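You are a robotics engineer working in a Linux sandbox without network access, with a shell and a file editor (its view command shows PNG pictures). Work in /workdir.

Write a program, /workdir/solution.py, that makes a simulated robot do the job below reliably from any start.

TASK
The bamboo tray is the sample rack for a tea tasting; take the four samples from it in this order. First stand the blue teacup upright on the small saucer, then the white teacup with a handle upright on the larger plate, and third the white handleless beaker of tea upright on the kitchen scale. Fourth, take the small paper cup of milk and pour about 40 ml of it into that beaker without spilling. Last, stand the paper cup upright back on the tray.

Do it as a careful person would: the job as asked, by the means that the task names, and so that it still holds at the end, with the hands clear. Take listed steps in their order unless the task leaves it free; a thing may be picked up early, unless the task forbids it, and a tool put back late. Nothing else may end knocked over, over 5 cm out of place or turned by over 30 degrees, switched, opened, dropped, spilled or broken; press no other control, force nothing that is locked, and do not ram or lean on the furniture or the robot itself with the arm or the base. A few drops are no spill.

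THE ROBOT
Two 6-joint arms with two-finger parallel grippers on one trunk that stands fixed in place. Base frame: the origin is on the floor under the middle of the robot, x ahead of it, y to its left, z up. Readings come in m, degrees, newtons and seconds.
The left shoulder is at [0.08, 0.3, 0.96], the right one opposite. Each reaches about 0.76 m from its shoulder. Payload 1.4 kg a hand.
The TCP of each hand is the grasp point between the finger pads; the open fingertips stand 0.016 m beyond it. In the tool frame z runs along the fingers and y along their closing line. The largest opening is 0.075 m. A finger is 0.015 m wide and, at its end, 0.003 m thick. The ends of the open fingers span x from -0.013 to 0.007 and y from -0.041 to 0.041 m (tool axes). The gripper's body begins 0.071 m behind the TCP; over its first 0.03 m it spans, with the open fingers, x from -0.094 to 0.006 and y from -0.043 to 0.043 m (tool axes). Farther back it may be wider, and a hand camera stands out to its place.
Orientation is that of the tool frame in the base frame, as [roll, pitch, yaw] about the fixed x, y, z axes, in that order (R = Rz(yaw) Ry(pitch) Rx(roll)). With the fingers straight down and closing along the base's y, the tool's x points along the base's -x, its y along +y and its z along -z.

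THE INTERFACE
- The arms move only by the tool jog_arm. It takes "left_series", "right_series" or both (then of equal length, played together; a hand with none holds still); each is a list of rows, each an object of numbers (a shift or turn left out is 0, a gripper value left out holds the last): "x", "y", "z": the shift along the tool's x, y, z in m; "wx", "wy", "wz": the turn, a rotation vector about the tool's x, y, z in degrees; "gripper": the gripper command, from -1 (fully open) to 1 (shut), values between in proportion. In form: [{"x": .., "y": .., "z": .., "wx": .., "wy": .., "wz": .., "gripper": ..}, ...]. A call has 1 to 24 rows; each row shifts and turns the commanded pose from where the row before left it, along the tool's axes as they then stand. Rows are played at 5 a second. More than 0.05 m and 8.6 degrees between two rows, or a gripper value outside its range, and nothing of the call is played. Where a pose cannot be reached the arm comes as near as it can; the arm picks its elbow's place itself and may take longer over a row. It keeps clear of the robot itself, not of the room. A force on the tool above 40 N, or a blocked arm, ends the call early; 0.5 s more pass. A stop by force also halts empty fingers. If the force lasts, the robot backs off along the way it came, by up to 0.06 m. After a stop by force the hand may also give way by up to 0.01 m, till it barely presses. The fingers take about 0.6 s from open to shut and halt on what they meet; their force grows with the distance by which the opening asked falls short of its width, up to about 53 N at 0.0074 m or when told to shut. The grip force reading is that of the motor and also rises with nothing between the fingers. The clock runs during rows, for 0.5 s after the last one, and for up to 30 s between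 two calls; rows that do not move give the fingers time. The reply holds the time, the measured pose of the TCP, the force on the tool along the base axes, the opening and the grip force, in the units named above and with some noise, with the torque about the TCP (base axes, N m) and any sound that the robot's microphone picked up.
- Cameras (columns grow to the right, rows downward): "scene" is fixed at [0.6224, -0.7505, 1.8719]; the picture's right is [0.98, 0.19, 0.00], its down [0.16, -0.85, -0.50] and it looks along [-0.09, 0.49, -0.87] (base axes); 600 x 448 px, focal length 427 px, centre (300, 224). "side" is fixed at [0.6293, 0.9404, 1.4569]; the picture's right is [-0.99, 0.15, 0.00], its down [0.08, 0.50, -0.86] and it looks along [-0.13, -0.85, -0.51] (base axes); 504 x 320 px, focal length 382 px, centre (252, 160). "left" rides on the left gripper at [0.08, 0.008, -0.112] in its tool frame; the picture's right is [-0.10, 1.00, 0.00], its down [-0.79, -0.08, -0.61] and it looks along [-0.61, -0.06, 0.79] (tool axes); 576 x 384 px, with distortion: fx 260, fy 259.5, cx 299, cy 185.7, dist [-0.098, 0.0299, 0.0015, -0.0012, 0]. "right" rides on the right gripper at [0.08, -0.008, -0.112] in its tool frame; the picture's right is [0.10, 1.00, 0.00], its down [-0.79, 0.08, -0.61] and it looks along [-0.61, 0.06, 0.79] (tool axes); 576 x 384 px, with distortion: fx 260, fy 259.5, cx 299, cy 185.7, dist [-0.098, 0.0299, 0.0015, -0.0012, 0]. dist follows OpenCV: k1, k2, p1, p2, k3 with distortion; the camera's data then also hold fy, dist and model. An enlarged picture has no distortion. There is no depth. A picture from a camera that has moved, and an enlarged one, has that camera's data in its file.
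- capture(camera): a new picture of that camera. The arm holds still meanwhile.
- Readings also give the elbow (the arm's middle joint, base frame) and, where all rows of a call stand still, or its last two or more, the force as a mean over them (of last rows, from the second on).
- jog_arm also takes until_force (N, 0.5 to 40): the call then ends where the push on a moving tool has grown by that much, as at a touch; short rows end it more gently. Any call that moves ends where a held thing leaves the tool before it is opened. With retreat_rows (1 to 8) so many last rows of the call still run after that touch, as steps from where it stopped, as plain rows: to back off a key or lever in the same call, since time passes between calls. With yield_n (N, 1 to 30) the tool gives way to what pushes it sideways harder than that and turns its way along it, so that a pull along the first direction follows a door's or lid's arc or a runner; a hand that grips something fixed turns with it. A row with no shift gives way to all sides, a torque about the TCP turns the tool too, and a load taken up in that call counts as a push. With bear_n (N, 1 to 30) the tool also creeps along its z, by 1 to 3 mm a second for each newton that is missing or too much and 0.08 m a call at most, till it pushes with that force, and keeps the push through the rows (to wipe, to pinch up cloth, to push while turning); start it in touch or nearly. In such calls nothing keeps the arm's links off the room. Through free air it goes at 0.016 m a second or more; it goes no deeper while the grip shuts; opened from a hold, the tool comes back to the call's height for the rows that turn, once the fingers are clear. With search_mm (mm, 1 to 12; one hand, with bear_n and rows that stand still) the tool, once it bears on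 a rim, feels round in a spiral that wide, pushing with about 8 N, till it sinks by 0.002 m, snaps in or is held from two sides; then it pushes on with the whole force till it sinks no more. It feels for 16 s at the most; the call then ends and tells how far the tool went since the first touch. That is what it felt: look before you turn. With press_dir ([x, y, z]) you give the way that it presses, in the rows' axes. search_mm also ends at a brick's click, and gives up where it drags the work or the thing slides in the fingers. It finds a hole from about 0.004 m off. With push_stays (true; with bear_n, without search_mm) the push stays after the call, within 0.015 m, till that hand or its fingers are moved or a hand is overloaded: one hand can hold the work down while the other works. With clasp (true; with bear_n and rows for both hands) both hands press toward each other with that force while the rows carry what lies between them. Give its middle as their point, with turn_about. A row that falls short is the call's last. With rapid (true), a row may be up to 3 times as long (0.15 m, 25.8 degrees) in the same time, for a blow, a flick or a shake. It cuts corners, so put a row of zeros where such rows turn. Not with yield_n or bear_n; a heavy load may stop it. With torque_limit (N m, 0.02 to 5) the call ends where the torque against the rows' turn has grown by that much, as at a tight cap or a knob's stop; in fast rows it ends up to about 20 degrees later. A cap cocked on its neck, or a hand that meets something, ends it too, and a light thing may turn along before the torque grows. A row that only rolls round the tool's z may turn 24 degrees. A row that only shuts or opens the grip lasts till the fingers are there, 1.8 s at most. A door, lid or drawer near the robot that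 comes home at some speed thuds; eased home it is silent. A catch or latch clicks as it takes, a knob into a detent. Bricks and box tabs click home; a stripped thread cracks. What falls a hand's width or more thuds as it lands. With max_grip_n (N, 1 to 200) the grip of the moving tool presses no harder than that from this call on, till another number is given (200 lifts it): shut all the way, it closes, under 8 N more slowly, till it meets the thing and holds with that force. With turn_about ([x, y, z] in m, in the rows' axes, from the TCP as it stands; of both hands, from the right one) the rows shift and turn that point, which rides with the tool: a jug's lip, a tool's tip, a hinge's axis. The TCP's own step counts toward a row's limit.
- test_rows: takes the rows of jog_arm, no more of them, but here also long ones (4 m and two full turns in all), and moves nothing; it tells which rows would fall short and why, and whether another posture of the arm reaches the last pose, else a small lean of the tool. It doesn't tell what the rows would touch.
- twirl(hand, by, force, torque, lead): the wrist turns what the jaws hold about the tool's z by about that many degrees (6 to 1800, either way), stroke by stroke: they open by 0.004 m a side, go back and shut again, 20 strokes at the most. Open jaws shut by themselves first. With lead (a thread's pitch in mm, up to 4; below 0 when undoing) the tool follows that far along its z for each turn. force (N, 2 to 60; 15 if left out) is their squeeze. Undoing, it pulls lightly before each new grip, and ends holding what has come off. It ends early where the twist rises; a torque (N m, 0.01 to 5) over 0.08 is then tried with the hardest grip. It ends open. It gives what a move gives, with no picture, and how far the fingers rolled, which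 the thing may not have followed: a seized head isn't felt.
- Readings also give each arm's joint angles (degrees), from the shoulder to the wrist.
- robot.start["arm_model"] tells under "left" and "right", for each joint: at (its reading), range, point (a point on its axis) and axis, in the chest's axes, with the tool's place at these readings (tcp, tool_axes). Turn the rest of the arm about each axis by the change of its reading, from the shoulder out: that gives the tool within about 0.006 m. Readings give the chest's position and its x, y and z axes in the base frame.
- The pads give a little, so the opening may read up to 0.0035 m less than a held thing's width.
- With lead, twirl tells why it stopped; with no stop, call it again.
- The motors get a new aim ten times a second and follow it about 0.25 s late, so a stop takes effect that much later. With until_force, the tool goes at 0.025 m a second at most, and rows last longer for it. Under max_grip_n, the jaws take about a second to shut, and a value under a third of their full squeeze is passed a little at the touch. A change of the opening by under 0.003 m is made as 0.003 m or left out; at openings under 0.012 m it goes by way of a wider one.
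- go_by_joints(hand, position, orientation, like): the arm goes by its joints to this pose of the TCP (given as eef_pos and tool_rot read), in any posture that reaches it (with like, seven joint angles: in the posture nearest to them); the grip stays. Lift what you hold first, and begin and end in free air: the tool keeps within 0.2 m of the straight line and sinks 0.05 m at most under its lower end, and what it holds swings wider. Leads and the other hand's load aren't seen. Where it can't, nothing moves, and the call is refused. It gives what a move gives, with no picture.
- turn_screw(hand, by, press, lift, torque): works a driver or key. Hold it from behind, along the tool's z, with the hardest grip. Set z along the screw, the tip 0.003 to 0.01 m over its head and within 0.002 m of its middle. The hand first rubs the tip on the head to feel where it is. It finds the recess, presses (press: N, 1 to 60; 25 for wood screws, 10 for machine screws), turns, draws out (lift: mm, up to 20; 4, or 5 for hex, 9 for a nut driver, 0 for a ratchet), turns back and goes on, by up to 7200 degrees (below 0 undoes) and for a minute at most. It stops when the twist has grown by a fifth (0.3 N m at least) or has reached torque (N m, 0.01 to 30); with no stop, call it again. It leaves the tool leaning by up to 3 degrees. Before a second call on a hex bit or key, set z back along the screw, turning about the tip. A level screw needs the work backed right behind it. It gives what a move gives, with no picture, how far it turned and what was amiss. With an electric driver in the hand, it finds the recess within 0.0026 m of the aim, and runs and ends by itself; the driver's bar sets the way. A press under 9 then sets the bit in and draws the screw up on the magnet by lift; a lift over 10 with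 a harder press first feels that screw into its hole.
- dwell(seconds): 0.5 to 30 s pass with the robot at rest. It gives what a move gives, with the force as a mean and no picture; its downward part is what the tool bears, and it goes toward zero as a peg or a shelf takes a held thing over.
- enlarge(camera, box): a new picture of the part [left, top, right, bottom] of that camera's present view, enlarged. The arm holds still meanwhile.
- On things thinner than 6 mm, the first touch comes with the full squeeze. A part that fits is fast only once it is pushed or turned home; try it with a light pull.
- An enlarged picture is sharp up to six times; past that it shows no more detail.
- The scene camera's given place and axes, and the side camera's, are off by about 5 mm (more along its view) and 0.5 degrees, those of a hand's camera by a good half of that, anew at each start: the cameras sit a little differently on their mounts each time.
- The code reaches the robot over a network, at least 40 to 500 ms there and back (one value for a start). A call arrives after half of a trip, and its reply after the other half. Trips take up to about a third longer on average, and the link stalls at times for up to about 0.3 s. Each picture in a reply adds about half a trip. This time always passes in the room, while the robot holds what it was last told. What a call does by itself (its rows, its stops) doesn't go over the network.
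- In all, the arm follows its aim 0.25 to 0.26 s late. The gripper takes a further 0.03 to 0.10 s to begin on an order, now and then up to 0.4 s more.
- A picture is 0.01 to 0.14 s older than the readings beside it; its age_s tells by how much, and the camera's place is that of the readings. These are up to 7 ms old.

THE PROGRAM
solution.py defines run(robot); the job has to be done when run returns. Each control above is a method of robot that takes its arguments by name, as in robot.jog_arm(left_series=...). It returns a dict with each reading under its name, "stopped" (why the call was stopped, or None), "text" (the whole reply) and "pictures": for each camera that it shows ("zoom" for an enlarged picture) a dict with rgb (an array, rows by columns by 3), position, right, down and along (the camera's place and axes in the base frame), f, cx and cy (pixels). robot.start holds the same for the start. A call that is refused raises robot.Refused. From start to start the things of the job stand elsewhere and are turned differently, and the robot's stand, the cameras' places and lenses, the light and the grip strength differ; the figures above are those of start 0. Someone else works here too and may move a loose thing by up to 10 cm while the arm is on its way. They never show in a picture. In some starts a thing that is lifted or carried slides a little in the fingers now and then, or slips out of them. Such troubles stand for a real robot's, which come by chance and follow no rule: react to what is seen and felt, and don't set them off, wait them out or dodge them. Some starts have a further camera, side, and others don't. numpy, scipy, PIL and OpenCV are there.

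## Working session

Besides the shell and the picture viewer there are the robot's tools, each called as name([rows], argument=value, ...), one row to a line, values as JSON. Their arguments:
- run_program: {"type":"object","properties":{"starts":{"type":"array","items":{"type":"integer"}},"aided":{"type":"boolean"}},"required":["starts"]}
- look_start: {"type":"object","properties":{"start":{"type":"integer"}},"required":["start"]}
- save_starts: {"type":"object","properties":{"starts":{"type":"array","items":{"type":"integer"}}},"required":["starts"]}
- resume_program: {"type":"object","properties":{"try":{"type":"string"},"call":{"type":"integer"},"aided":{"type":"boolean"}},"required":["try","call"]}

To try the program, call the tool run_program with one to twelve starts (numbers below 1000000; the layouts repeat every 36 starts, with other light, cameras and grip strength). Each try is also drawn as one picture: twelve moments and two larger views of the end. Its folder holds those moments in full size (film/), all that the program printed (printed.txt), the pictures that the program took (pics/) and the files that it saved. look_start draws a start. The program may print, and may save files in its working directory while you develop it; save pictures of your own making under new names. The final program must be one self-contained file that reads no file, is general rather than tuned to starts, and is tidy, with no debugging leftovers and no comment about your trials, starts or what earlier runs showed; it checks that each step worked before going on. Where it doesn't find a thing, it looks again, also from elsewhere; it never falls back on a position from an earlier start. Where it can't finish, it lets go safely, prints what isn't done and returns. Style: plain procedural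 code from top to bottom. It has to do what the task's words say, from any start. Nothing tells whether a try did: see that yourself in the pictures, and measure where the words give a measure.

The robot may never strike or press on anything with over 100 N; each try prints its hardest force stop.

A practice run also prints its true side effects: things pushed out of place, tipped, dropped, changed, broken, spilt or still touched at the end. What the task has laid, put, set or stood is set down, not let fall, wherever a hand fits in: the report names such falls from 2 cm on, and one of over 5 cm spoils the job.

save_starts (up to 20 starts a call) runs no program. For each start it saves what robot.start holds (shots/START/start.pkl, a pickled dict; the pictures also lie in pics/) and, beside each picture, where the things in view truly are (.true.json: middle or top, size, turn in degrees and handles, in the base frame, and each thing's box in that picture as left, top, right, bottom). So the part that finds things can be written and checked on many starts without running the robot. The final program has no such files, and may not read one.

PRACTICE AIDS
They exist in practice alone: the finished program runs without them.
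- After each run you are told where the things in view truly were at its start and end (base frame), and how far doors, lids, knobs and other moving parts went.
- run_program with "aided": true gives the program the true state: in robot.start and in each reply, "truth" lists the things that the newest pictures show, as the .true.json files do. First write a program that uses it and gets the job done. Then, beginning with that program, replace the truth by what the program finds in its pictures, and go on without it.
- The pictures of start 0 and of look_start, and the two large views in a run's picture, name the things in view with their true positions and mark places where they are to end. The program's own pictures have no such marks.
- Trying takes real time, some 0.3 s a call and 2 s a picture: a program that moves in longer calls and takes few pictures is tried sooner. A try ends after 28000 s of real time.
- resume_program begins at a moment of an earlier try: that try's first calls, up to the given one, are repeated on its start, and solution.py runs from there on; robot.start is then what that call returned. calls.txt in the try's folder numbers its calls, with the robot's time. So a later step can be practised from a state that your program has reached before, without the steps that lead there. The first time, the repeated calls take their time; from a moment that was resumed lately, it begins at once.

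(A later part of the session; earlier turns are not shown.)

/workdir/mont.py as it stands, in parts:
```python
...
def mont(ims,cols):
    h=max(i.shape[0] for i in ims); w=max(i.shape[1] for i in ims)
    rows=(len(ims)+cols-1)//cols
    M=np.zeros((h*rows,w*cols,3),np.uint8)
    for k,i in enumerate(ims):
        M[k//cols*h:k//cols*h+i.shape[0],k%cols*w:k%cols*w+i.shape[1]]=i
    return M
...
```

```bash
cd /workdir && cat p5_job.py dbg.py exp.py ed.py ov.py
```

```text
# ---------------------------------------------------------------- picking and placing

def pick(robot, arms, things, name, goal, pour):
    """Pinch a cup's rim with the arm that suits best, and lift it."""
    if 'teacup' in name and not lies_on(things, goal, origin(things[name])):
        zoom = enlarged(robot, robot.start['pictures']['scene'], 'scene', origin(things[name]) + .03 * UP, .09)
        things[name] = turned_to_handle(prepared(zoom), things, name)
    cost, tool, arm = min(((*plan_pinch(arm, things, name, goal, pour), arm) for arm in arms), key=lambda plan: plan[0])
    if np.isinf(cost):
        raise RuntimeError(f'there is no way to take the {name} to the {goal}')
    grip(robot, arm, .04)
    travel(robot, arm, things, over_rim(tool))
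    if stays(robot, arms, things, name) is False or not align(robot, arm, things, name, .012):
        raise RuntimeError(f'the {name} is no longer where it was')
    move(robot, arm, shifted(tool, .025 * UP), .05, .003)
    if not align(robot, arm, things, name, .004):
        raise RuntimeError(f'the {name} is not under the fingers')
    move(robot, arm, tool, .04, .002)
    grip(robot, arm, 0, 25 if name == 'paper cup' else 200)
    arm['home'] = things.pop(name)
    arm['load'], arm['hold'] = name, np.linalg.inv(pose(arm)) @ arm['home']
    arm['trim'] = .8 * nominal_trim(name)
    move(robot, arm, shifted(tool, (CARRY_HEIGHT - arm['home'][2, 3]) * UP), .04, .004)
    check_hold(robot, arm)
    return arm


def let_go(robot, arm, things):
    """Open the fingers on a standing cup and draw them out upwards."""
    grip(robot, arm, .036)
    cup = pose(arm) @ arm['hold']
    things[arm['load']] = frame(origin(cup), spin_about('z', heading_of(cup[:3, 0])))
    arm['load'], arm['trim'] = None, nominal_trim(None)
    move(robot, arm, shifted(pose(arm), .045 * UP), .05)


def lower(robot, arm, tool):
    """Lower the held cup towards this pose of the tool until what lies under it bears it."""
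    move(robot, arm, shifted(tool, .008 * UP), .04, .003)
    arm['trim'] = nominal_trim(None)
    move(robot, arm, tool, .025)
    for _ in range(12):
        before = origin(pose(arm))
        step = np.append(.6 * (origin(tool) - before)[:2].clip(-.003, .003), -.005)
        play(robot, arm, shifted(arm['command'], step)[None])
        here, press = origin(pose(arm)), read_pose(arm)[2, 3] - arm['command'][2, 3]
        if before[2] - here[2] < .001 and press > (.008 if here[2] < tool[2, 3] + .006 else .018):
            play(robot, arm, shifted(arm['command'], (press - .003) * UP)[None])
            return
        if here[2] < tool[2, 3] - .02:
            break
    raise RuntimeError(f"nothing bears the {arm['load']}")


def over_seat(robot, arm, things, seat, leeway):
    """Carry the held cup to just above a seat; gives the tool's pose for standing it there."""
    cost, tool = plan_put(arm, things, arm['load'], pinch_of(arm['hold']), seat, leeway)
    if np.isinf(cost):
        raise RuntimeError(f"the {arm['load']}'s place is out of reach")
    travel(robot, arm, things, shifted(tool, max(CARRY_HEIGHT - seat[2], .022) * UP), .005)
    return tool


def look_again(robot, arms, arm, things, needed):
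    """Draw back with the held cup, out of the way of the cameras, and survey the counter."""
    tool = pose(arm)
    turn, radius = grid(np.arange(-40, 41, 8.), [.30, .34, .38, .42])
    R = spin_about('z', heading_of(origin(tool) - arm['base']) + turn)
    feet = (arm['base'] + R[:, :, 0] * radius[:, None]) * [1, 1, 0] + (CARRY_HEIGHT + .005) * UP
    tools = frame(feet, R) @ pinch_of(arm['hold'])
    cost = risk(arm, things, tools, arm['load'], loaded_hand(arm))
    cost += np.maximum(.40 - feet[:, 0], 0) * 30 + np.maximum(.2 - apart(frame(feet), things[needed[0]]), 0) * 20
    travel(robot, arm, things, tools[np.argmin(cost + (turn / 60) ** 2)])
    survey(robot, arms, things, needed)


def put(robot, arms, arm, things, goal):
    """Stand the held cup on its goal, which is checked again from just above."""
    for looks in range(4):
        tool = over_seat(robot, arm, things, seat_of(things, goal), .7 * SEAT[goal][1])
        there = stays(robot, arms, things, goal)
        if there or (there is None and looks):
            break
        look_again(robot, arms, arm, things, [goal])
    else:
        raise RuntimeError(f"the {goal} doesn't stay in its place")
    cup = tool @ arm['hold']
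    check_hold(robot, arm)
    if goal == 'saucer':
        align(robot, arm, things, goal, .008)
    lower(robot, arm, shifted(tool, origin(cup) - origin(tool @ arm['hold'])))
    let_go(robot, arm, things)


# ---------------------------------------------------------------- pouring

def milk_kept(tilt):
    """Millilitres that the paper cup holds at this tilt."""
    height, across = grid(np.linspace(.0045, .096, 92), np.linspace(-1, 1, 81))
    radius = np.interp(height, [0, .0965], [.026, .037])
    wet = (height - .0965) * np.cos(np.radians(tilt)) < (radius * across - .037) * np.sin(np.radians(tilt))
    return (2 * radius ** 2 * np.sqrt(1 - across ** 2) * wet).sum() * .025 * 1e3


def tip(robot, arm, beaker, heading, tilts, speed=.04):
    for tilt in tilts:
        move(robot, arm, pouring(beaker, pinch_of(arm['hold']), heading, tilt), speed)


def pour_milk(robot, arms, arm, things, milk):
    heading = plan_pour(arm, things, pinch_of(arm['hold']))[1]
    travel(robot, arm, things, pouring(things['beaker'], pinch_of(arm['hold']), heading, 0.), .004)
    stays(robot, arms, things, 'beaker')
    tip(robot, arm, things['beaker'], heading, [15., 30.])
    move(robot, arm, pouring(things['beaker'], pinch_of(arm['hold']), heading, 40.), within=.003)
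    check_hold(robot, arm)
    align(robot, arm, things, 'beaker', .006)
    move(robot, arm, pouring(things['beaker'], pinch_of(arm['hold']), heading, 42.), within=.003)
    experiment(robot, arms, arm, things, heading)
    tip(robot, arm, things['beaker'], heading, [45., 30., 15., 0.])
    milk['done'] = True


# ---------------------------------------------------------------- the job

JOB = (('blue teacup', 'saucer'), ('white teacup', 'plate'), ('beaker', 'scale'), ('paper cup', 'tray'))


def run(robot):
    arms, things, milk = [new_arm(robot, side) for side in ('left', 'right')], {}, {}
    for arm in arms:
        wake(robot, arm)
    survey(robot, arms, things, THINGS)
    for name, goal in JOB:
        arm = pick(robot, arms, things, name, goal, name == 'paper cup')
        if name == 'paper cup':
            pour_milk(robot, arms, arm, things, milk)
        put(robot, arms, arm, things, goal)
        park(robot, arm, things)
        survey(robot, arms, things, THINGS)

# ================= debugging =================
import time as _time, pickle as _pickle
np.set_printoptions(suppress=True, linewidth=200)
DBG={'n':0,'truth':{},'robot':None,'tag':''}
def _truth(reply):
    cups=[]
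    for t in reply.get('truth',[]):
        if 'foot_top_z' not in t: continue
        c=np.array(t['centre'][:2]+[t['foot_top_z'][0]]); k=t['name']
        if k=='teacup':
            a=np.radians(t['yaw']); c[:2]-=.013*np.array([np.cos(a),np.sin(a)]); cups.append((c,t['tilt'],t['yaw'])); continue
        k={'side plate':'plate','china beaker':'beaker','kitchen scale':'scale','small paper cup':'paper cup','bamboo tray':'tray'}.get(k,k)
        old=DBG['truth'].get(k)
        DBG['truth'][k]=(c,t['tilt'],t['yaw'])
    if len(cups)==2: DBG['truth']['blue teacup'],DBG['truth']['white teacup']=cups
class _Robot:
    def __init__(s,r): s.r=r; s.start=r.start; s.Refused=r.Refused; s.n=0; s.t=0; _truth(r.start)
    def __getattr__(s,k):
        f=getattr(s.r,k)
        def g(**kw):
            s.n+=1; r=f(**kw); s.t=r.get('t',s.t); _truth(r)
            if r.get('stopped') or r.get('heard'): print('  !!',s.n,k,r.get('stopped'),r.get('heard'))
            return r
        return g
def _log(*a): print(f"[{DBG['robot'].n} {DBG['robot'].t:.0f}s]",*a)
def overlay(pic,items,tag=''):
    im=cv2.resize(pic['rgb'][:,:,::-1],None,fx=1.5,fy=1.5,interpolation=cv2.INTER_CUBIC)
    if 'clear' in pic:
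        m=cv2.resize(pic['clear'].astype(np.uint8),im.shape[1::-1],interpolation=cv2.INTER_NEAREST)
        im[cv2.morphologyEx(m,cv2.MORPH_GRADIENT,np.ones((2,2),np.uint8))>0]=(0,200,0)
    for name,T in items:
        px,_=drawn(pic,T,*outline(name,eye_of(pic,T)))
        if 'teacup' in name: px=np.vstack([px,project(pic,apply(T,HANDLE))])
        for u in (px+.5)*1.5-.5:
            if abs(u).max()<5000: cv2.circle(im,tuple((u*16).astype(int)),18,(0,0,255),-1,cv2.LINE_AA,4)
    if 'dist' in pic: im=im[::-1,::-1].copy()
    DBG['n']+=1
    cv2.putText(im,f"{DBG['n']} {tag}",(5,25),0,.8,(0,255,255),2)
    cv2.imwrite(f"ov{DBG['n']:03d}.jpg",im)
def _mm(v): return (np.asarray(v)*1000).round().astype(int)
def _wrap(name,after=None,before=None):
    f=globals()[name]
    def g(*a,**k):
        if before: before(*a,**k)
        r=f(*a,**k)
        if after: after(r,*a,**k)
        return r
    globals()[name]=g
def _refine(r,pic,name,*a): DBG['fit']=r
_wrap('refine',_refine)
def _sight(r,pic,name,T,*a):
    F,q,seen=DBG['fit']; overlay(pic,[(name,F)],f'{name} q{q:.2f} s{seen:.2f}')
    _log(f'  sight ov{DBG["n"]}',name,'d',_mm(origin(F)-origin(T)),'tilt',np.degrees(np.cross(UP,F[:3,2]))[:2].round(1),f'q{q:.2f} s{seen:.2f}','' if r is not None else 'REJECTED')
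_wrap('sight',_sight)
_wrap('align',lambda r,robot,arm,*a:_log('  shift',_mm(arm['shift']),'lean',np.degrees(turn_of(arm['lean'])).round(1)))
_wrap('calibrate_mount',lambda r,robot,arm:_log('mount',_mm(arm['mount'])))
def _rec(r,pic,things,names):
    overlay(pic,list(things.items()),'survey')
    _log(f'survey ov{DBG["n"]} lost',r,*[f"{k[:5]}{_mm(origin(T)-DBG['truth'][k][0])[:2]}" if k in DBG['truth'] else f"{k[:5]}{_mm(origin(T))[:2]}" for k,T in things.items()])
_wrap('recognise',_rec)
def _hand(r,pic,things,name): overlay(pic,[(name,r)],'handle'); _log(f'handle ov{DBG["n"]}',round(heading_of(r[:3,0])),DBG['truth'].get(name,[0,0,0])[2])
_wrap('turned_to_handle',_hand)
_wrap('stays',lambda r,robot,arms,things,name:_log('  stays',name,r,'q%.2f s%.2f'%DBG['fit'][1:]))
def _state(arm):
    lag=origin(read_pose(arm))-origin(arm['command']); z=pose(arm)[:3,2]
    s=f"p{_mm(origin(pose(arm)))} pitch {np.degrees(np.arcsin(-z[2])):.0f} lag{_mm(lag)} r{np.degrees(turn_of(axes(read_pose(arm))@axes(arm['command']).T)).round(1)} w{width(arm)*1000:.1f}"
    if arm['load']:
        c=pose(arm)@arm['hold']; s+=f" cup{_mm(origin(c))} tilt {tilt_of(c):.1f}"
        if arm['load'] in DBG['truth']: t=DBG['truth'][arm['load']]; s+=f" true{_mm(t[0])} {t[1]}"
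    return s
_wrap('check_hold',lambda r,robot,arm:_log(' hold',_state(arm)))
_wrap('lower',lambda r,robot,arm,tool:_log(' lowered miss',_mm(origin(pose(arm))-origin(tool)),_state(arm)))
_wrap('grip',lambda r,robot,arm,o,*a:_log(' shut',_state(arm)) if o==0 else 0)
_wrap('pick',before=lambda robot,arms,things,name,*a:_log('PICK',name))
_wrap('put',before=lambda robot,arms,arm,things,goal:_log('PUT',goal))
_wrap('look_again',before=lambda *a:_log('LOOK AGAIN'))
_run=run
def run(robot):
    DBG['robot']=_Robot(robot); t0=_time.time()
    try: _run(DBG['robot'])
    finally:
        T=DBG['truth']; _log('END real',round(_time.time()-t0),*[f"{a[:5]}{_mm(T[a][0]-T[b][0])} t{T[a][1]}" for a,b in JOB if a in T and b in T])
def experiment(robot, arms, arm, things, heading):
    D=apply(things['scale'],DISPLAY).mean(0)
    for tilt in np.arange(46,80,1.5):
        T=pouring(things['beaker'], pinch_of(arm['hold']), heading, tilt)
        move(robot, arm, T, .04); robot.dwell(seconds=2)
        enlarged(robot,robot.start['pictures']['scene'],'scene',D+.03*UP,.1)
        _log('tilt',tilt,round(milk_kept(tilt)),_mm(origin(pose(arm))-origin(T)),_state(arm))
        if tilt in(46,58,70): check_hold(robot,arm)
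JOB=JOB[2:]
class F:
    def __init__(s,f): s.f='/workdir/'+f; s.s=open(s.f).read()
    def r(s,a,b,n=1):
        assert s.s.count(a)>=1,('missing',a); assert n!=1 or s.s.count(a)==1,('many',a); s.s=s.s.replace(a,b); return s
    def cut(s,a,b,new):
        i=s.s.index(a); j=s.s.index(b,i) if b else len(s.s); s.s=s.s[:i]+new+s.s[j:]; return s
    def w(s): open(s.f,'w').write(s.s)
import sys,glob,cv2
from mont import mont
d=sys.argv[1]; k=float(sys.argv[2]); cols=int(sys.argv[3]); f=sorted(glob.glob(d+'/ov*.jpg'))
if len(sys.argv)>4: f=[f'{d}/ov{int(i):03d}.jpg' for i in sys.argv[4:]]
cv2.imwrite('v/a.png',mont([cv2.resize(cv2.imread(x),None,fx=k,fy=k,interpolation=cv2.INTER_AREA) for x in f],cols))
```

```bash
cd /workdir && cat t1.py mont.py tr.py; ls runs/010_start3 runs/010_start3/pics | head -100; cat runs/010_start3/printed.txt | tail -60
```

```text
from tplan import *
from tr import *
from mont import mont
import json
def loadpic(f):
    j=json.load(open(f[:-4]+'.json')); j={k:(np.array(v) if isinstance(v,list) else v) for k,v in j.items()}; j['rgb']=cv2.imread(f)[:,:,::-1].copy(); return j
if __name__=='__main__':
  ims=[]
  for s,name in [(0,'plate'),(2,'plate'),(7,'plate'),(1,'plate'),(0,'scale'),(2,'scale'),(3,'scale'),(8,'scale')]:
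    pic=prepared(load(s)['pictures']['scene']); th=world(s); T=th[name]
    sp=np.array([.008,.008,1e-4,0,0,.06*(name in SLAB)])
    T,m=search(pic,name,T,sp); T,q,seen=refine(pic,name,T,sp); print(s,name,m,q)
    c=project(pic,origin(T)); x0,y0=(c-[75,75]).astype(int).clip(0)
    im=cv2.resize(pic['rgb'][y0:y0+150,x0:x0+150,::-1],None,fx=3,fy=3,interpolation=cv2.INTER_CUBIC)
    px,_=drawn(pic,T,*outline(name,eye_of(pic,T)))
    for u in (px-[x0,y0]+.5)*3: cv2.circle(im,tuple(u.astype(int)),1,(0,0,255),-1)
    ims.append(im)
  z=loadpic('runs/006_start0/pics/058_zoom.png'); print({k:v for k,v in z.items() if k!='rgb'})
  z=prepared(z); T=world(0)['scale']; name='scale'; sp=np.array([.008,.008,.005,0,0,.06])
  T,m=search(z,name,T,sp); T,q,seen=refine(z,name,T,sp); print(m,q,origin(T))
  im=z['rgb'][:,:,::-1].copy(); px,_=drawn(z,T,*outline(name,eye_of(z,T)))
  for u in px+.5: cv2.circle(im,tuple(u.astype(int)),1,(0,0,255),-1)
  cv2.imwrite('v/a.png',mont(ims,4)); cv2.imwrite('v/b.png',cv2.resize(im,None,fx=2,fy=2))
import pickle,sys,numpy as np,cv2
def mont(ims,cols):
    h=max(i.shape[0] for i in ims); w=max(i.shape[1] for i in ims)
    rows=(len(ims)+cols-1)//cols
    M=np.zeros((h*rows,w*cols,3),np.uint8)
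    for k,i in enumerate(ims):
        M[k//cols*h:k//cols*h+i.shape[0],k%cols*w:k%cols*w+i.shape[1]]=i
    return M
if __name__=='__main__':
    cam=sys.argv[1]; ims=[]
    for s in sys.argv[3:]:
        d=pickle.load(open(f'shots/{s}/start.pkl','rb'))
        if cam not in d['pictures']: continue
        im=d['pictures'][cam]['rgb'][:,:,::-1].copy()
        cv2.putText(im,s,(5,25),0,0.9,(0,255,255),2)
        ims.append(im)
    cv2.imwrite(sys.argv[2],mont(ims,3))
import json,glob,pickle,numpy as np
def truth(s):
    o={}
    for f in sorted(glob.glob(f'shots/{s}/pics/*.true.json'),key=lambda f:'scene' not in f):
        for t in json.load(open(f))['things']:
            if 'foot_top_z' not in t: continue
            c=np.array(t['centre'][:2]+[t['foot_top_z'][0]]); k=t['name']
            if k=='teacup':
                a=np.radians(t['yaw']); c[:2]-=.013*np.array([np.cos(a),np.sin(a)])
                k=('cup',round(c[0],2))
            o.setdefault(k,(c,t['yaw']))
    cups=sorted([k for k in o if isinstance(k,tuple)])
    o['blue']=o.pop(cups[0]); o['white']=o.pop(cups[1])
    for a,b in(('side plate','plate'),('china beaker','beaker'),('kitchen scale','scale'),('small paper cup','paper'),('bamboo tray','tray')): o[b]=o.pop(a)
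    return o
def load(s): return pickle.load(open(f'shots/{s}/start.pkl','rb'))
ALL=list(range(20))+list(range(36,56))
if __name__=='__main__':
    for s in range(20):
        T=truth(s); print(s,*[f"{k} {T[k][0][0]:.3f},{T[k][0][1]:.3f}" for k in('tray','saucer','plate','scale')],T['scale'][1], [k for k in T if k not in('tray','saucer','plate','scale','blue','white','beaker','paper')])
    for s in ALL:
        d=load(s); p=d['pictures']['scene']; print(s,np.round(p['position'],2),round(p['f']),p['rgb'].shape,np.round(d['left_eef_pos'],2),np.round(d['right_eef_pos'],2),round(d['chest position'][2],3))
runs/010_start3:
calls.txt
film
film.png
ov001.jpg
ov002.jpg
ov003.jpg
ov004.jpg
ov005.jpg
ov006.jpg
ov007.jpg
ov008.jpg
ov009.jpg
ov010.jpg
ov011.jpg
ov012.jpg
ov013.jpg
ov014.jpg
ov015.jpg
ov016.jpg
pics
printed.txt
solution.py

runs/010_start3/pics:
000_left.json
000_left.png
000_right.json
000_right.png
000_scene.json
000_scene.png
000_side.json
000_side.png
005_left.json
005_left.png
014_right.json
014_right.png
018_scene.json
018_scene.png
024_scene.json
024_scene.png
025_side.json
025_side.png
026_left.json
026_left.png
029_left.json
029_left.png
038_left.json
038_left.png
046_scene.json
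046_scene.png
047_left.json
047_left.png
059_scene.json
059_scene.png
064_scene.json
064_scene.png
065_left.json
065_left.png
068_left.json
068_left.png
074_left.json
074_left.png
083_scene.json
083_scene.png
084_side.json
084_side.png
091_left.json
091_left.png
092_left.json
092_left.png
099_zoom.json
099_zoom.png
100_left.json
100_left.png
104_zoom.json
104_zoom.png
107_zoom.json
107_zoom.png
111_zoom.json
111_zoom.png
114_zoom.json
114_zoom.png
118_zoom.json
118_zoom.png
121_zoom.json
121_zoom.png
125_zoom.json
125_zoom.png
128_zoom.json
128_zoom.png
129_left.json
129_left.png
132_zoom.json
132_zoom.png
136_zoom.json
136_zoom.png
139_zoom.json
139_zoom.png
143_zoom.json
[24 39s]   shift [-3 10  3] lean [ 0.2 -0.4 -0.2]
[27 43s]  shut p[662 212 980] pitch 40 lag[0 0 9] r[-0.9 -0.6 -0.1] w7.4
[31 47s]   sight ov4 beaker d [ 0  4 -2] tilt [ 3.1 -0.3] q0.74 s0.80 
[31 47s]  hold p[ 661  213 1007] pitch 40 lag[ -9   3 -23] r[ 1.2  4.3 -0.3] w7.2 cup[647 178 940] tilt 3.1 true[648 164 937] 2
[31 47s] PUT scale
[38 56s]   stays scale True q1.00 s0.73
[39 56s]   sight ov5 beaker d [1 1 0] tilt [1.3 0.3] q0.71 s0.78 
[39 56s]  hold p[ 532  484 1018] pitch 39 lag[ -9  -2 -25] r[-0.8  5.  -0.2] w7.2 cup[544 446 952] tilt 1.3 true[545 434 952] 2
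[44 62s]  lowered miss [-1  0 -2] p[530 483 992] pitch 39 lag[-4  0  3] r[0.2 0.1 0. ] w7.2 cup[542 444 926] tilt 1.3 true[543 433 927] 2
[49 68s] survey ov6 lost [] blue [ 1 11] white[-1 13] paper[1 9] plate[-1 24] sauce[ 4 26] tray[ 0 13] scale[-1  8] beake[-2  6]
[49 68s] PICK paper cup
[53 76s]   stays paper cup True q1.00 s0.55
[54 76s]   sight ov7 paper cup d [-5  5  2] tilt [-0.9 -1.3] q0.81 s0.81 
[54 76s]   shift [5 3 2] lean [-0.1  1.1  0.1]
[57 79s]   sight ov8 paper cup d [ 1  0 -1] tilt [0.8 0.5] q0.76 s0.80 
[57 79s]   shift [3 4 2] lean [ 0.3  0.4 -0.4]
[59 83s]  shut p[ 512  199 1005] pitch 43 lag[ 0 -3  9] r[-1.5 -0.9 -0.6] w5.5
[62 86s]   sight ov9 paper cup d [4 6 0] tilt [ 5.6 -3. ] q0.89 s0.67 
[62 86s]  hold p[ 510  204 1031] pitch 44 lag[ -5   0 -12] r[ 0.1  1.9 -0.2] w5.3 cup[503 181 941] tilt 6.3 true[498 168 936] 7
[70 96s]   stays beaker False q0.95 s0.60
[76 104s]   sight ov10 paper cup d [ 0 -1  1] tilt [35.1 11.4] q0.89 s0.66 
[76 104s]  hold p[ 517  525 1085] pitch 33 lag[  1  -1 -15] r[-1.3  1.5 -0. ] w5.3 cup[509 553 998] tilt 40.1 true[516 520 965] 39
[77 104s]   sight ov11 beaker d [ 8 -1 -6] tilt [-0.2  0.3] q0.77 s0.59 
[77 104s]   shift [-6  4  8] lean [ 0.1  0.1 -0.4]
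[83 110s] tilt 46.0 155 [ 1  0 -2] p[ 519  516 1090] pitch 29 lag[-2 -1 -3] r[-1.   0.5 -0.1] w5.3 cup[ 511  552 1007] tilt 45.9 true[526 515 964] 44
[84 110s]   sight ov12 paper cup d [0 0 0] tilt [39.6 11. ] q0.89 s0.67 
[84 110s]  hold p[ 519  516 1090] pitch 29 lag[-2 -1 -3] r[-1.   0.5 -0.1] w5.3 cup[ 512  552 1006] tilt 45.8 true[526 515 964] 44
[87 114s] tilt 47.5 149 [ 0 -1 -3] p[ 519  512 1091] pitch 28 lag[-3 -1 -4] r[-1.3  0.5 -0.3] w5.3 cup[ 511  550 1008] tilt 47.1 true[526 513 965] 46
[90 118s] tilt 49.0 142 [ 1 -1 -3] p[ 520  509 1093] pitch 27 lag[-2 -1 -4] r[-0.9  0.8 -0.1] w5.3 cup[ 511  550 1011] tilt 49.0 true[527 511 967] 47
[93 121s] tilt 50.5 135 [ 2  0 -2] p[ 523  506 1095] pitch 26 lag[-1  0 -3] r[-1.2  0.4 -0.6] w5.3 cup[ 514  549 1014] tilt 50.2 true[529 509 969] 49
[96 124s] tilt 52.0 128 [ 1  0 -2] p[ 523  504 1096] pitch 25 lag[-2  0 -3] r[-1.   0.7 -0.4] w5.3 cup[ 513  549 1017] tilt 51.9 true[528 508 971] 50
[99 128s] tilt 53.5 121 [ 1  0 -4] p[ 523  503 1096] pitch 25 lag[-2  0 -5] r[-1.2  0.7 -0.3] w5.3 cup[ 512  549 1017] tilt 53.2 true[528 508 971] 52
[102 131s] tilt 55.0 113 [ 2  0 -1] p[ 524  502 1100] pitch 23 lag[-1  0 -3] r[-1.   0.4 -0.3] w5.3 cup[ 513  551 1023] tilt 54.9 true[529 508 975] 53
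[105 135s] tilt 56.5 105 [ 2  1 -1] p[ 524  501 1101] pitch 23 lag[-2  0 -2] r[-1.2  0.4 -0.2] w5.3 cup[ 512  551 1025] tilt 56.2 true[528 509 977] 55
[108 138s] tilt 58.0 97 [ 2  0 -1] p[ 525  499 1100] pitch 21 lag[-1  0 -3] r[-1.   0.1 -0.1] w5.3 cup[ 513  552 1026] tilt 57.7 true[529 508 977] 56
[109 138s]   sight ov13 paper cup d [0 0 0] tilt [46.9 12.3] q0.87 s0.66 
[109 138s]  hold p[ 525  499 1100] pitch 21 lag[-1  0 -3] r[-1.   0.1 -0.1] w5.3 cup[ 513  551 1026] tilt 57.9 true[529 508 977] 56
[112 142s] tilt 59.5 89 [ 1  0 -4] p[ 525  498 1098] pitch 21 lag[-3  0 -5] r[-1.   0.8 -0.4] w5.3 cup[ 511  552 1025] tilt 59.4 true[528 508 975] 58
[115 145s] tilt 61.0 81 [2 0 0] p[ 527  497 1102] pitch 20 lag[-1  0 -2] r[-1.1  0.1 -0.4] w5.3 cup[ 513  552 1030] tilt 60.7 true[530 508 979] 59
[118 149s] tilt 62.5 73 [ 2  1 -1] p[ 527  496 1101] pitch 19 lag[-1  1 -2] r[-0.8  0.2 -0.3] w5.3 cup[ 513  554 1032] tilt 62.4 true[530 509 980] 61
[121 152s] tilt 64.0 66 [ 2  1 -1] p[ 528  495 1101] pitch 18 lag[-1  1 -2] r[-0.9  0.3 -0.3] w5.3 cup[ 513  554 1033] tilt 63.8 true[530 509 981] 62
[124 155s] tilt 65.5 58 [3 0 0] p[ 529  492 1103] pitch 17 lag[ 0  0 -1] r[-1.  -0.1 -0.3] w5.1 cup[ 514  553 1036] tilt 65.2 true[531 507 983] 64
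[127 159s] tilt 67.0 51 [2 1 1] p[ 529  491 1103] pitch 16 lag[-1  1  0] r[-0.8  0.2 -0.3] w5.1 cup[ 513  554 1038] tilt 67.0 true[530 508 985] 66
[130 162s] tilt 68.5 44 [2 1 3] p[ 529  490 1105] pitch 14 lag[-1  1  2] r[-0.5  0.  -0.2] w5.1 cup[ 513  555 1042] tilt 68.7 true[530 507 988] 67
[133 166s] tilt 70.0 38 [3 1 2] p[ 530  489 1104] pitch 13 lag[-1  1  1] r[-0.4  0.  -0.1] w5.1 cup[ 513  554 1043] tilt 70.2 true[530 507 988] 69
[134 166s]   sight ov14 paper cup d [2 0 0] tilt [52.  14.4] q0.95 s0.66 
[134 166s]  hold p[ 530  489 1104] pitch 13 lag[-1  1  1] r[-0.4  0.  -0.1] w5.1 cup[ 515  555 1043] tilt 70.2 true[530 507 988] 69
[137 170s] tilt 71.5 32 [3 1 2] p[ 530  486 1104] pitch 12 lag[0 1 1] r[-0.7 -0.2 -0.3] w4.9 cup[ 514  554 1045] tilt 71.5 true[529 506 990] 70
[140 173s] tilt 73.0 26 [3 1 4] p[ 530  485 1106] pitch 11 lag[-1  1  3] r[-0.5 -0.5 -0.2] w4.9 cup[ 514  554 1048] tilt 73.0 true[529 506 993] 71
[143 176s] tilt 74.5 21 [4 2 4] p[ 531  484 1105] pitch 10 lag[0 2 3] r[-0.5 -0.2 -0. ] w4.9 cup[ 514  554 1050] tilt 74.6 true[529 505 994] 73
[146 180s] tilt 76.0 16 [2 2 3] p[ 530  482 1105] pitch 9 lag[-1  2  2] r[-0.6 -0.3 -0.1] w4.9 cup[ 513  554 1051] tilt 76.0 true[528 505 995] 74
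[149 183s] tilt 77.5 11 [2 2 3] p[ 531  480 1106] pitch 8 lag[-1  2  2] r[-0.3 -0.5 -0.2] w4.9 cup[ 513  554 1054] tilt 77.7 true[528 504 997] 76
[152 187s] tilt 79.0 7 [3 2 4] p[ 532  479 1107] pitch 7 lag[-1  2  3] r[-0.7 -0.5 -0.1] w4.9 cup[ 514  553 1057] tilt 78.8 true[ 529  503 1000] 77
[156 196s] PUT tray
[161 209s]   stays tray True q1.00 s0.70
[162 209s]   sight ov15 paper cup d [ 0  1 -2] tilt [-0.3 -1.4] q0.86 s0.67 
[162 209s]  hold p[ 592  116 1033] pitch 44 lag[-1  2  7] r[-0.1 -0.7 -0. ] w4.9 cup[583  84 946] tilt 1.4 true[589  77 939] 2
[168 215s]  lowered miss [0 0 6] p[ 591  115 1009] pitch 44 lag[1 2 3] r[-0.1 -0.9  0.1] w4.9 cup[581  83 922] tilt 1.3 true[588  76 915] 2
[173 223s] survey ov16 lost [] blue [ 1 11] white[ 0 13] plate[-1 24] sauce[ 4 26] tray[ 0 13] scale[-1  8] beake[-2  7] paper[ 0 11]
[173 223s] END real 606 beake[21 -9 18] t0 paper[9 7 6] t0
```

```bash
cd /workdir && python3 -c "
import glob,cv2
from mont import mont
f=sorted(glob.glob('runs/010_start3/pics/*zoom.png')); print(len(f), cv2.imread(f[0]).shape)
ims=[cv2.resize(cv2.imread(x),None,fx=.5,fy=.5,interpolation=cv2.INTER_AREA) for x in f]
cv2.imwrite('v/a.png',mont(ims,5))
"; cat runs/010_start3/pics/099_zoom.json; echo; cat runs/010_start3/pics/000_scene.json
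```

```text
23 (448, 600, 3)
{"position": [0.3151, 0.8324, 1.7338], "right": [-0.9806, -0.1958, 0.0], "down": [-0.151, 0.7561, -0.6368], "along": [0.1247, -0.6245, -0.771], "f": 1931.3, "cx": 424.5, "cy": -251.0, "age_s": 0.046}
{"position": [0.3151, 0.8324, 1.7338], "right": [-0.9806, -0.1958, 0.0], "down": [-0.151, 0.7561, -0.6368], "along": [0.1247, -0.6245, -0.771], "f": 490.2, "cx": 300.0, "cy": 224.0, "age_s": 0.027}
```

View /workdir/v/a.png

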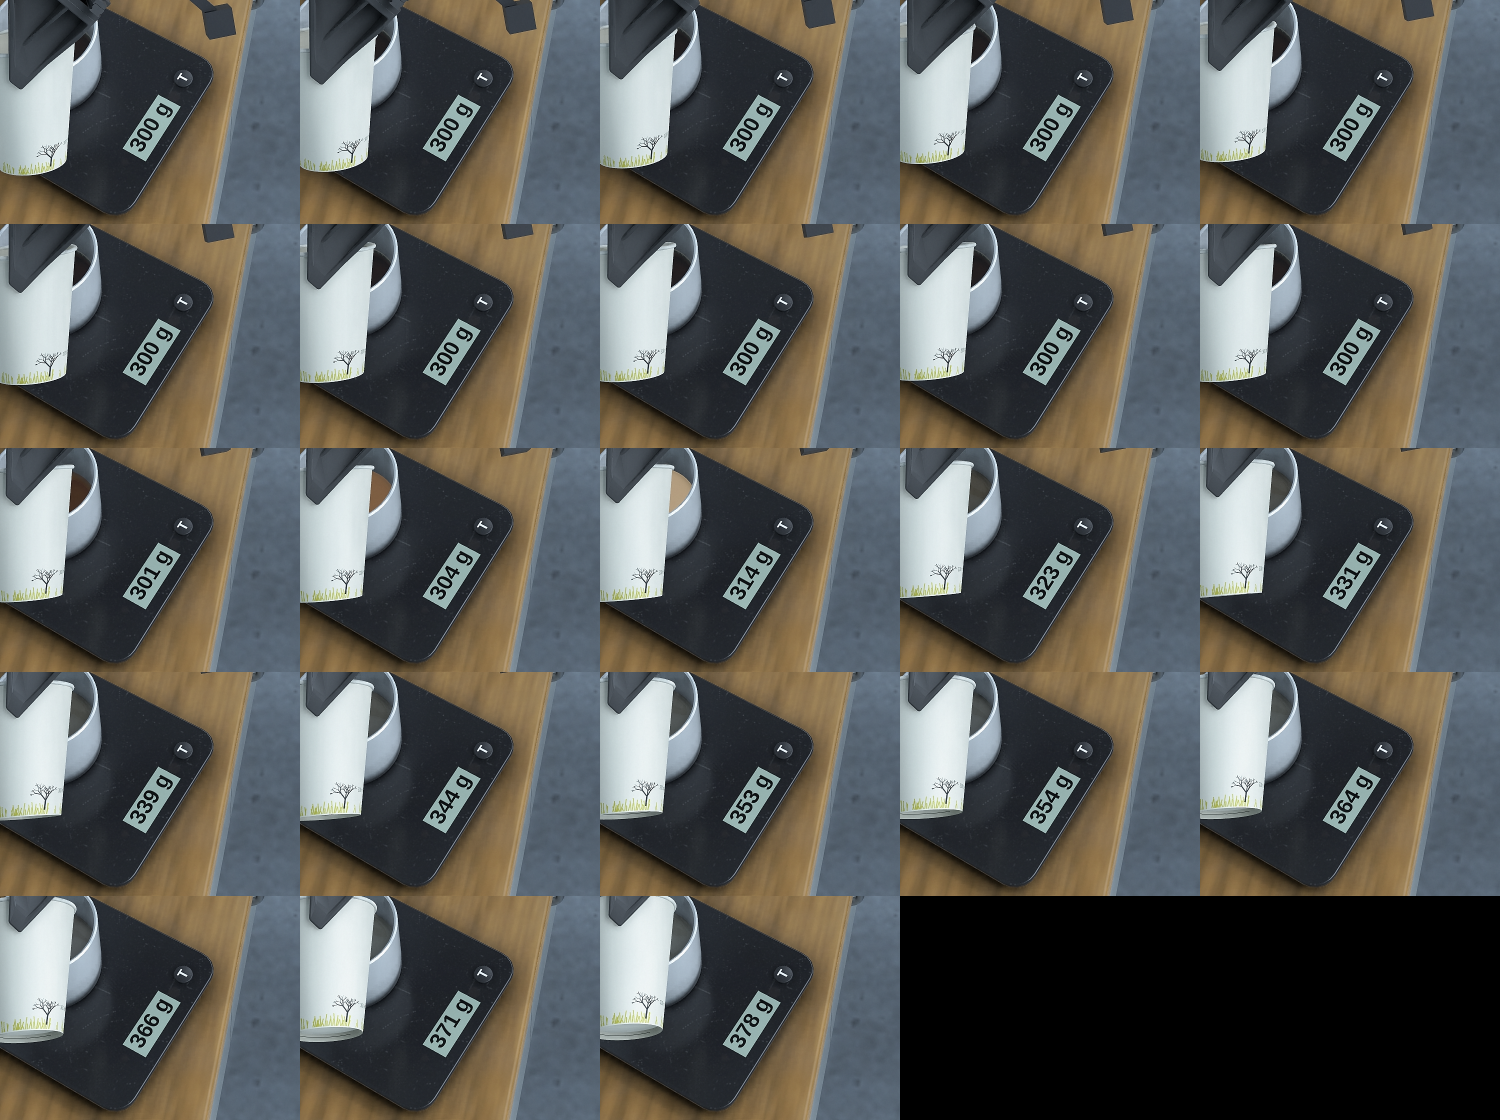

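```bash
cd /workdir && python3 tr.py | head -62; cat tplan.py tdet.py
cat > ocr0.py <<'E'
import glob,json,cv2,numpy as np
from mont import mont
f=sorted(glob.glob('runs/010_start3/pics/*zoom.png'))
ims=[cv2.imread(x).astype(np.float32) for x in f]
m=np.mean(ims[:10],0)
g=(m[...,1]>120)&(m[...,1]-m[...,2]>15)
n,l,st,c=cv2.connectedComponentsWithStats(g.astype(np.uint8))
k=l[205,335]; print(k,st[k])
pts=np.argwhere(l==k)[:,::-1].astype(np.float32)
h=cv2.convexHull(pts); q=cv2.approxPolyDP(h,4,True)[:,0]; print(q)
cv2.imwrite('v/a.png',cv2.resize(m[170:340,220:390],None,fx=5,fy=5,interpolation=cv2.INTER_CUBIC))
E
python3 ocr0.py
```

```text
0 tray 0.580,-0.030 saucer 0.440,-0.416 plate 0.666,-0.452 scale 0.654,0.374 -4.0 []
1 tray 0.580,0.070 saucer 0.431,-0.273 plate 0.725,-0.290 scale 0.731,0.434 124.0 []
2 tray 0.580,0.070 saucer 0.467,-0.297 plate 0.738,-0.316 scale 0.593,0.423 -46.0 []
3 tray 0.580,0.070 saucer 0.442,-0.306 plate 0.727,-0.315 scale 0.523,0.442 -109.0 []
4 tray 0.580,0.020 saucer 0.475,-0.345 plate 0.718,-0.403 scale 0.597,0.435 59.0 []
5 tray 0.530,0.020 saucer 0.428,-0.324 plate 0.747,-0.352 scale 0.617,0.430 126.0 []
6 tray 0.580,0.070 saucer 0.479,-0.259 plate 0.699,-0.392 scale 0.502,0.429 89.0 []
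7 tray 0.530,0.070 saucer 0.458,-0.288 plate 0.770,-0.249 scale 0.617,0.396 -68.0 []
8 tray 0.530,0.120 saucer 0.397,-0.224 plate 0.713,-0.254 scale 0.432,0.513 2.0 ['kettle']
9 tray 0.580,0.120 saucer 0.474,-0.248 plate 0.696,-0.232 scale 0.499,0.449 14.0 []
10 tray 0.580,0.070 saucer 0.492,-0.264 plate 0.730,-0.382 scale 0.494,0.449 -42.0 []
11 tray 0.580,-0.030 saucer 0.491,-0.316 plate 0.740,-0.381 scale 0.703,0.318 113.0 []
12 tray 0.530,0.020 saucer 0.474,-0.260 plate 0.740,-0.382 scale 0.447,0.410 -167.0 []
13 tray 0.580,-0.030 saucer 0.476,-0.452 plate 0.721,-0.380 scale 0.711,0.367 109.0 []
14 tray 0.580,0.070 saucer 0.495,-0.231 plate 0.733,-0.309 scale 0.567,0.500 -17.0 []
15 tray 0.580,0.070 saucer 0.428,-0.303 plate 0.709,-0.388 scale 0.573,0.446 84.0 []
16 tray 0.530,0.070 saucer 0.423,-0.191 plate 0.666,-0.356 scale 0.651,0.403 -116.0 []
17 tray 0.530,0.020 saucer 0.443,-0.308 plate 0.718,-0.378 scale 0.465,0.430 72.0 []
18 tray 0.530,0.020 saucer 0.400,-0.251 plate 0.714,-0.372 scale 0.570,0.420 -100.0 []
19 tray 0.530,0.070 saucer 0.395,-0.211 plate 0.623,-0.283 scale 0.508,0.519 -105.0 []
0 [ 0.62 -0.75  1.87] 427 (448, 600, 3) [0.31 0.3  0.89] [ 0.31 -0.3   0.88] 0.96
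1 [0.61 1.12 1.98] 615 (448, 600, 3) [0.31 0.3  0.88] [ 0.3  -0.25  0.88] 0.96
2 [0.68 0.8  1.79] 534 (448, 600, 3) [0.3  0.3  0.89] [ 0.31 -0.3   0.88] 0.96
3 [0.32 0.83 1.73] 490 (448, 600, 3) [0.3  0.3  0.88] [ 0.31 -0.3   0.88] 0.96
4 [ 0.03 -0.71  1.68] 521 (448, 600, 3) [0.3  0.3  0.89] [ 0.31 -0.3   0.88] 0.96
5 [0.77 0.93 2.2 ] 615 (448, 600, 3) [0.31 0.3  1.03] [ 0.24 -0.46  1.03] 0.96
6 [0.16 0.58 1.86] 453 (448, 600, 3) [0.31 0.3  0.89] [ 0.31 -0.3   0.88] 0.96
7 [ 0.41 -0.83  1.63] 572 (448, 600, 3) [0.31 0.3  1.03] [ 0.24 -0.46  1.03] 0.96
8 [0.78 0.8  1.81] 550 (448, 600, 3) [0.31 0.3  1.03] [ 0.24 -0.46  1.03] 0.96
9 [0.49 0.71 1.88] 494 (448, 600, 3) [0.31 0.3  0.89] [ 0.31 -0.3   0.88] 0.96
10 [0.12 0.5  1.94] 438 (448, 600, 3) [0.31 0.3  0.88] [ 0.31 -0.3   0.88] 0.96
11 [0.18 0.55 1.83] 516 (448, 600, 3) [0.31 0.3  0.89] [ 0.31 -0.3   0.88] 0.96
12 [ 0.56 -1.22  1.79] 615 (448, 600, 3) [0.31 0.3  1.03] [ 0.24 -0.46  1.03] 0.96
13 [ 0.13 -0.46  1.91] 556 (448, 600, 3) [0.31 0.3  0.88] [ 0.3  -0.3   0.88] 0.96
14 [ 0.15 -0.47  1.89] 534 (448, 600, 3) [0.31 0.3  0.89] [ 0.31 -0.3   0.88] 0.96
15 [ 0.7  -0.85  1.7 ] 424 (448, 600, 3) [0.31 0.3  0.88] [ 0.31 -0.3   0.88] 0.96
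16 [ 0.21 -0.92  2.07] 615 (448, 600, 3) [0.31 0.3  1.03] [ 0.24 -0.46  1.03] 0.96
17 [ 0.72 -0.65  1.89] 416 (448, 600, 3) [0.31 0.3  1.03] [ 0.24 -0.46  1.03] 0.96
18 [ 0.48 -0.72  1.86] 523 (448, 600, 3) [0.31 0.3  1.03] [ 0.24 -0.46  1.03] 0.96
19 [0.59 0.88 1.74] 484 (448, 600, 3) [0.31 0.3  1.03] [ 0.24 -0.46  1.03] 0.96
36 [ 0.5  -0.91  1.7 ] 489 (448, 600, 3) [0.31 0.3  0.89] [ 0.31 -0.3   0.88] 0.96
37 [0.8  0.89 1.67] 526 (448, 600, 3) [0.31 0.3  0.88] [ 0.3  -0.25  0.88] 0.96
38 [ 0.86 -0.69  1.71] 420 (448, 600, 3) [0.3  0.3  0.89] [ 0.31 -0.3   0.88] 0.96
39 [0.76 0.92 1.62] 587 (448, 600, 3) [0.31 0.3  0.88] [ 0.31 -0.3   0.88] 0.96
40 [0.13 0.62 1.87] 471 (448, 600, 3) [0.3  0.3  0.89] [ 0.31 -0.3   0.88] 0.96
41 [ 0.64 -0.66  1.93] 436 (448, 600, 3) [0.31 0.3  1.03] [ 0.24 -0.46  1.03] 0.96
42 [0.2  0.81 1.64] 502 (448, 600, 3) [0.31 0.3  0.88] [ 0.31 -0.3   0.88] 0.96
43 [ 0.53 -1.18  1.73] 615 (448, 600, 3) [0.31 0.3  1.03] [ 0.24 -0.46  1.03] 0.96
44 [0.73 0.91 1.7 ] 557 (448, 600, 3) [0.31 0.3  1.03] [ 0.24 -0.46  1.03] 0.96
45 [0.55 0.79 1.81] 537 (448, 600, 3) [0.31 0.3  0.89] [ 0.31 -0.3   0.88] 0.96
46 [0.44 0.86 1.76] 489 (448, 600, 3) [0.31 0.3  0.88] [ 0.31 -0.3   0.88] 0.96
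47 [ 0.11 -0.57  1.84] 531 (448, 600, 3) [0.31 0.3  0.89] [ 0.31 -0.3   0.88] 0.96
48 [ 0.69 -0.85  1.7 ] 434 (448, 600, 3) [0.31 0.3  1.03] [ 0.24 -0.46  1.03] 0.96
49 [ 0.77 -1.02  2.01] 614 (448, 600, 3) [0.31 0.3  0.88] [ 0.31 -0.3   0.88] 0.96
50 [0.71 0.91 1.76] 514 (448, 600, 3) [0.31 0.3  0.89] [ 0.31 -0.3   0.88] 0.96
51 [-0.1   0.6   2.19] 615 (448, 600, 3) [0.31 0.3  0.88] [ 0.31 -0.3   0.88] 0.96
52 [ 0.82 -0.76  1.69] 426 (448, 600, 3) [0.3  0.3  1.03] [ 0.24 -0.46  1.03] 0.96
53 [ 0.51 -0.73  1.84] 506 (448, 600, 3) [0.31 0.3  1.03] [ 0.24 -0.46  1.03] 0.96
54 [ 0.39 -0.62  1.94] 580 (448, 600, 3) [0.31 0.3  1.03] [ 0.24 -0.46  1.03] 0.96
55 [ 0.82 -0.61  1.77] 456 (448, 600, 3) [0.31 0.3  1.03] [ 0.24 -0.46  1.03] 0.96
import sys,time
exec(open('p1_base.py').read()); exec(open('p2_vision.py').read()); exec(open('p3_plan.py').read())
from tr import truth
NM={'blue':'blue teacup','white':'white teacup','paper':'paper cup'}
def world(s):
    T=truth(s); return {NM.get(k,k):frame(v[0],spin_about('z',v[1])) for k,v in T.items() if k!='kettle'}
def mk(n): return {'side':n,'base':np.array([.06,.3 if n=='left' else -.3,.96]),'shift':np.array([.002,0,-.01]),'lean':spin([0,.06,0])}
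def desc(arm,T):
    z=T[:3,2]; return f"p{np.degrees(np.arcsin(-z[2])):.0f} h{heading_of(z)-heading_of(origin(T)-arm['base']):+.0f}"
def park(arm):
    a=35*np.sign(arm['base'][1]); return frame(arm['base']+spin_about('z',a)@[.27,0,.14],tool_axes(a,35))
if __name__=='__main__':
  for s in range(20):
    th=world(s); o=[]; t0=time.time(); tray=origin(th['tray']).copy()
    for name,goal,h in(('blue teacup','saucer','right'),('white teacup','plate','right'),('beaker','scale','left'),('paper cup','tray','left')):
        arm=mk(h); c,tool=plan_pinch(arm,th,name,goal,name=='paper cup')
        hold=np.linalg.inv(tool)@th[name]; hand=pinch_of(hold)
        c2,put=plan_put(arm,th,name,hand,seat_of(th,goal),.7*SEAT[goal][1])
        r0=plan_route(arm,th,park(arm),over_rim(tool),HAND,0)
        oth=without(th,name); sp=loaded_hand(name,hold)
        up=lambda T:shifted(T,max(CARRY_HEIGHT-origin(T@hold)[2],.022)*UP)
        B=up(put)
        if name=='paper cup':
            cp,hd=plan_pour(arm,th,hand); B=pouring(th['beaker'],hand,hd,0.)
        r=plan_route(arm,oth,up(tool),B,sp,SAG[name])
        ex=''
        if r is not None:
            P=[up(tool)]+r; path=np.concatenate([glide(arm,a,b,np.linspace(0,1,20)) for a,b in zip(P,P[1:])])
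            pts=apply(path,sp[:,:3]).reshape(-1,3)
            fl=np.linalg.norm(pts[:,:2]-tray[:2]-[.278,.11],axis=1).min()-.035
            ca=np.linalg.norm(np.maximum(np.abs(pts[:,:2]-tray[:2]-[.258,-.09])-[.04,.07],0),axis=1).min()
            ex=f"z{origin(path@hold)[:,2].max():.3f} o{min(fl,ca)*100:.0f}"
        th[name]=put@hold; th[name]=frame(origin(th[name]),spin_about('z',heading_of(th[name][:3,0])))
        o.append(f"{c:.1f} s{np.sign(hand[1,3]):+.0f} {desc(arm,tool)}>{desc(arm,put)} off{np.linalg.norm(origin(th[name])-seat_of(th,goal))*1000:.0f} {ex}"+('' if r0 else ' NOAPPROACH'))
    print(s,' | '.join(o),f'{time.time()-t0:.1f}s')
import sys,time,os
os.environ['OPENBLAS_NUM_THREADS']='1'
from tplan import *
from tr import *
from multiprocessing import Pool
cv2.setNumThreads(1)
cam=sys.argv[1]; starts=[int(a) for a in sys.argv[2:]] or ALL
def one(s):
    pic=prepared(load(s)['pictures'][cam]); th=world(s); found={}; t0=time.time(); out={}
    lost=recognise(pic,found,THINGS); t1=time.time()
    for name in THINGS:
        if 'tea' in name and name not in lost: found[name]=turned_to_handle(pic,found,name)
        if name in lost: out[name]=(np.array([np.nan]*2),[np.nan]*3,0); continue
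        T=found[name]; v=pic if name in CUPS else masked(pic,cup_bodies(found)); sp=np.array([.008,.008,.001,0,0,.06*(name in SLAB)])
        T2,m=search(v,name,T,sp); _,q,seen=refine(v,name,T2,sp+[0,0,.008,0,0,0])
        per=180 if name=='tray' else 360
        out[name]=((origin(T)-origin(th[name]))[:2]*1000,[m,q,seen],(heading_of(T[:3,0])-heading_of(th[name][:3,0])+per/2)%per-per/2)
    return out,t1-t0
R=Pool(2).map(one,starts); print('time',np.mean([r[1] for r in R])); R=[r[0] for r in R]
common=np.nanmedian([[r[k][0] for k in r] for r in R],1)
for k in R[0]:
    e=np.linalg.norm(np.array([r[k][0] for r in R])-common,axis=1); q=np.array([r[k][1] for r in R])
    print(f'{k:13s} err',np.nanpercentile(e,[50,90,100]).round(1),'m',np.nanpercentile(q[:,0],[0,10,50]).round(2),'q',np.nanpercentile(q[:,1],[0,10,50]).round(2),
      'lost',[s for s,x in zip(starts,e) if x!=x],'bad',[(s,round(x)) for s,x in zip(starts,e) if x>22], [(s,round(r[k][2])) for s,r in zip(starts,R) if abs(r[k][2])>(3 if k in SLAB else 15)] if k in SLAB or 'tea' in k else '')
53 [ 246  190  115  132 4721]
[[360. 213.]
 [291. 321.]
 [246. 297.]
 [316. 190.]][ WARN:0@0.355] global loadsave.cpp:1063 imwrite_ Unsupported depth image for selected encoder is fallbacked to CV_8U.
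```

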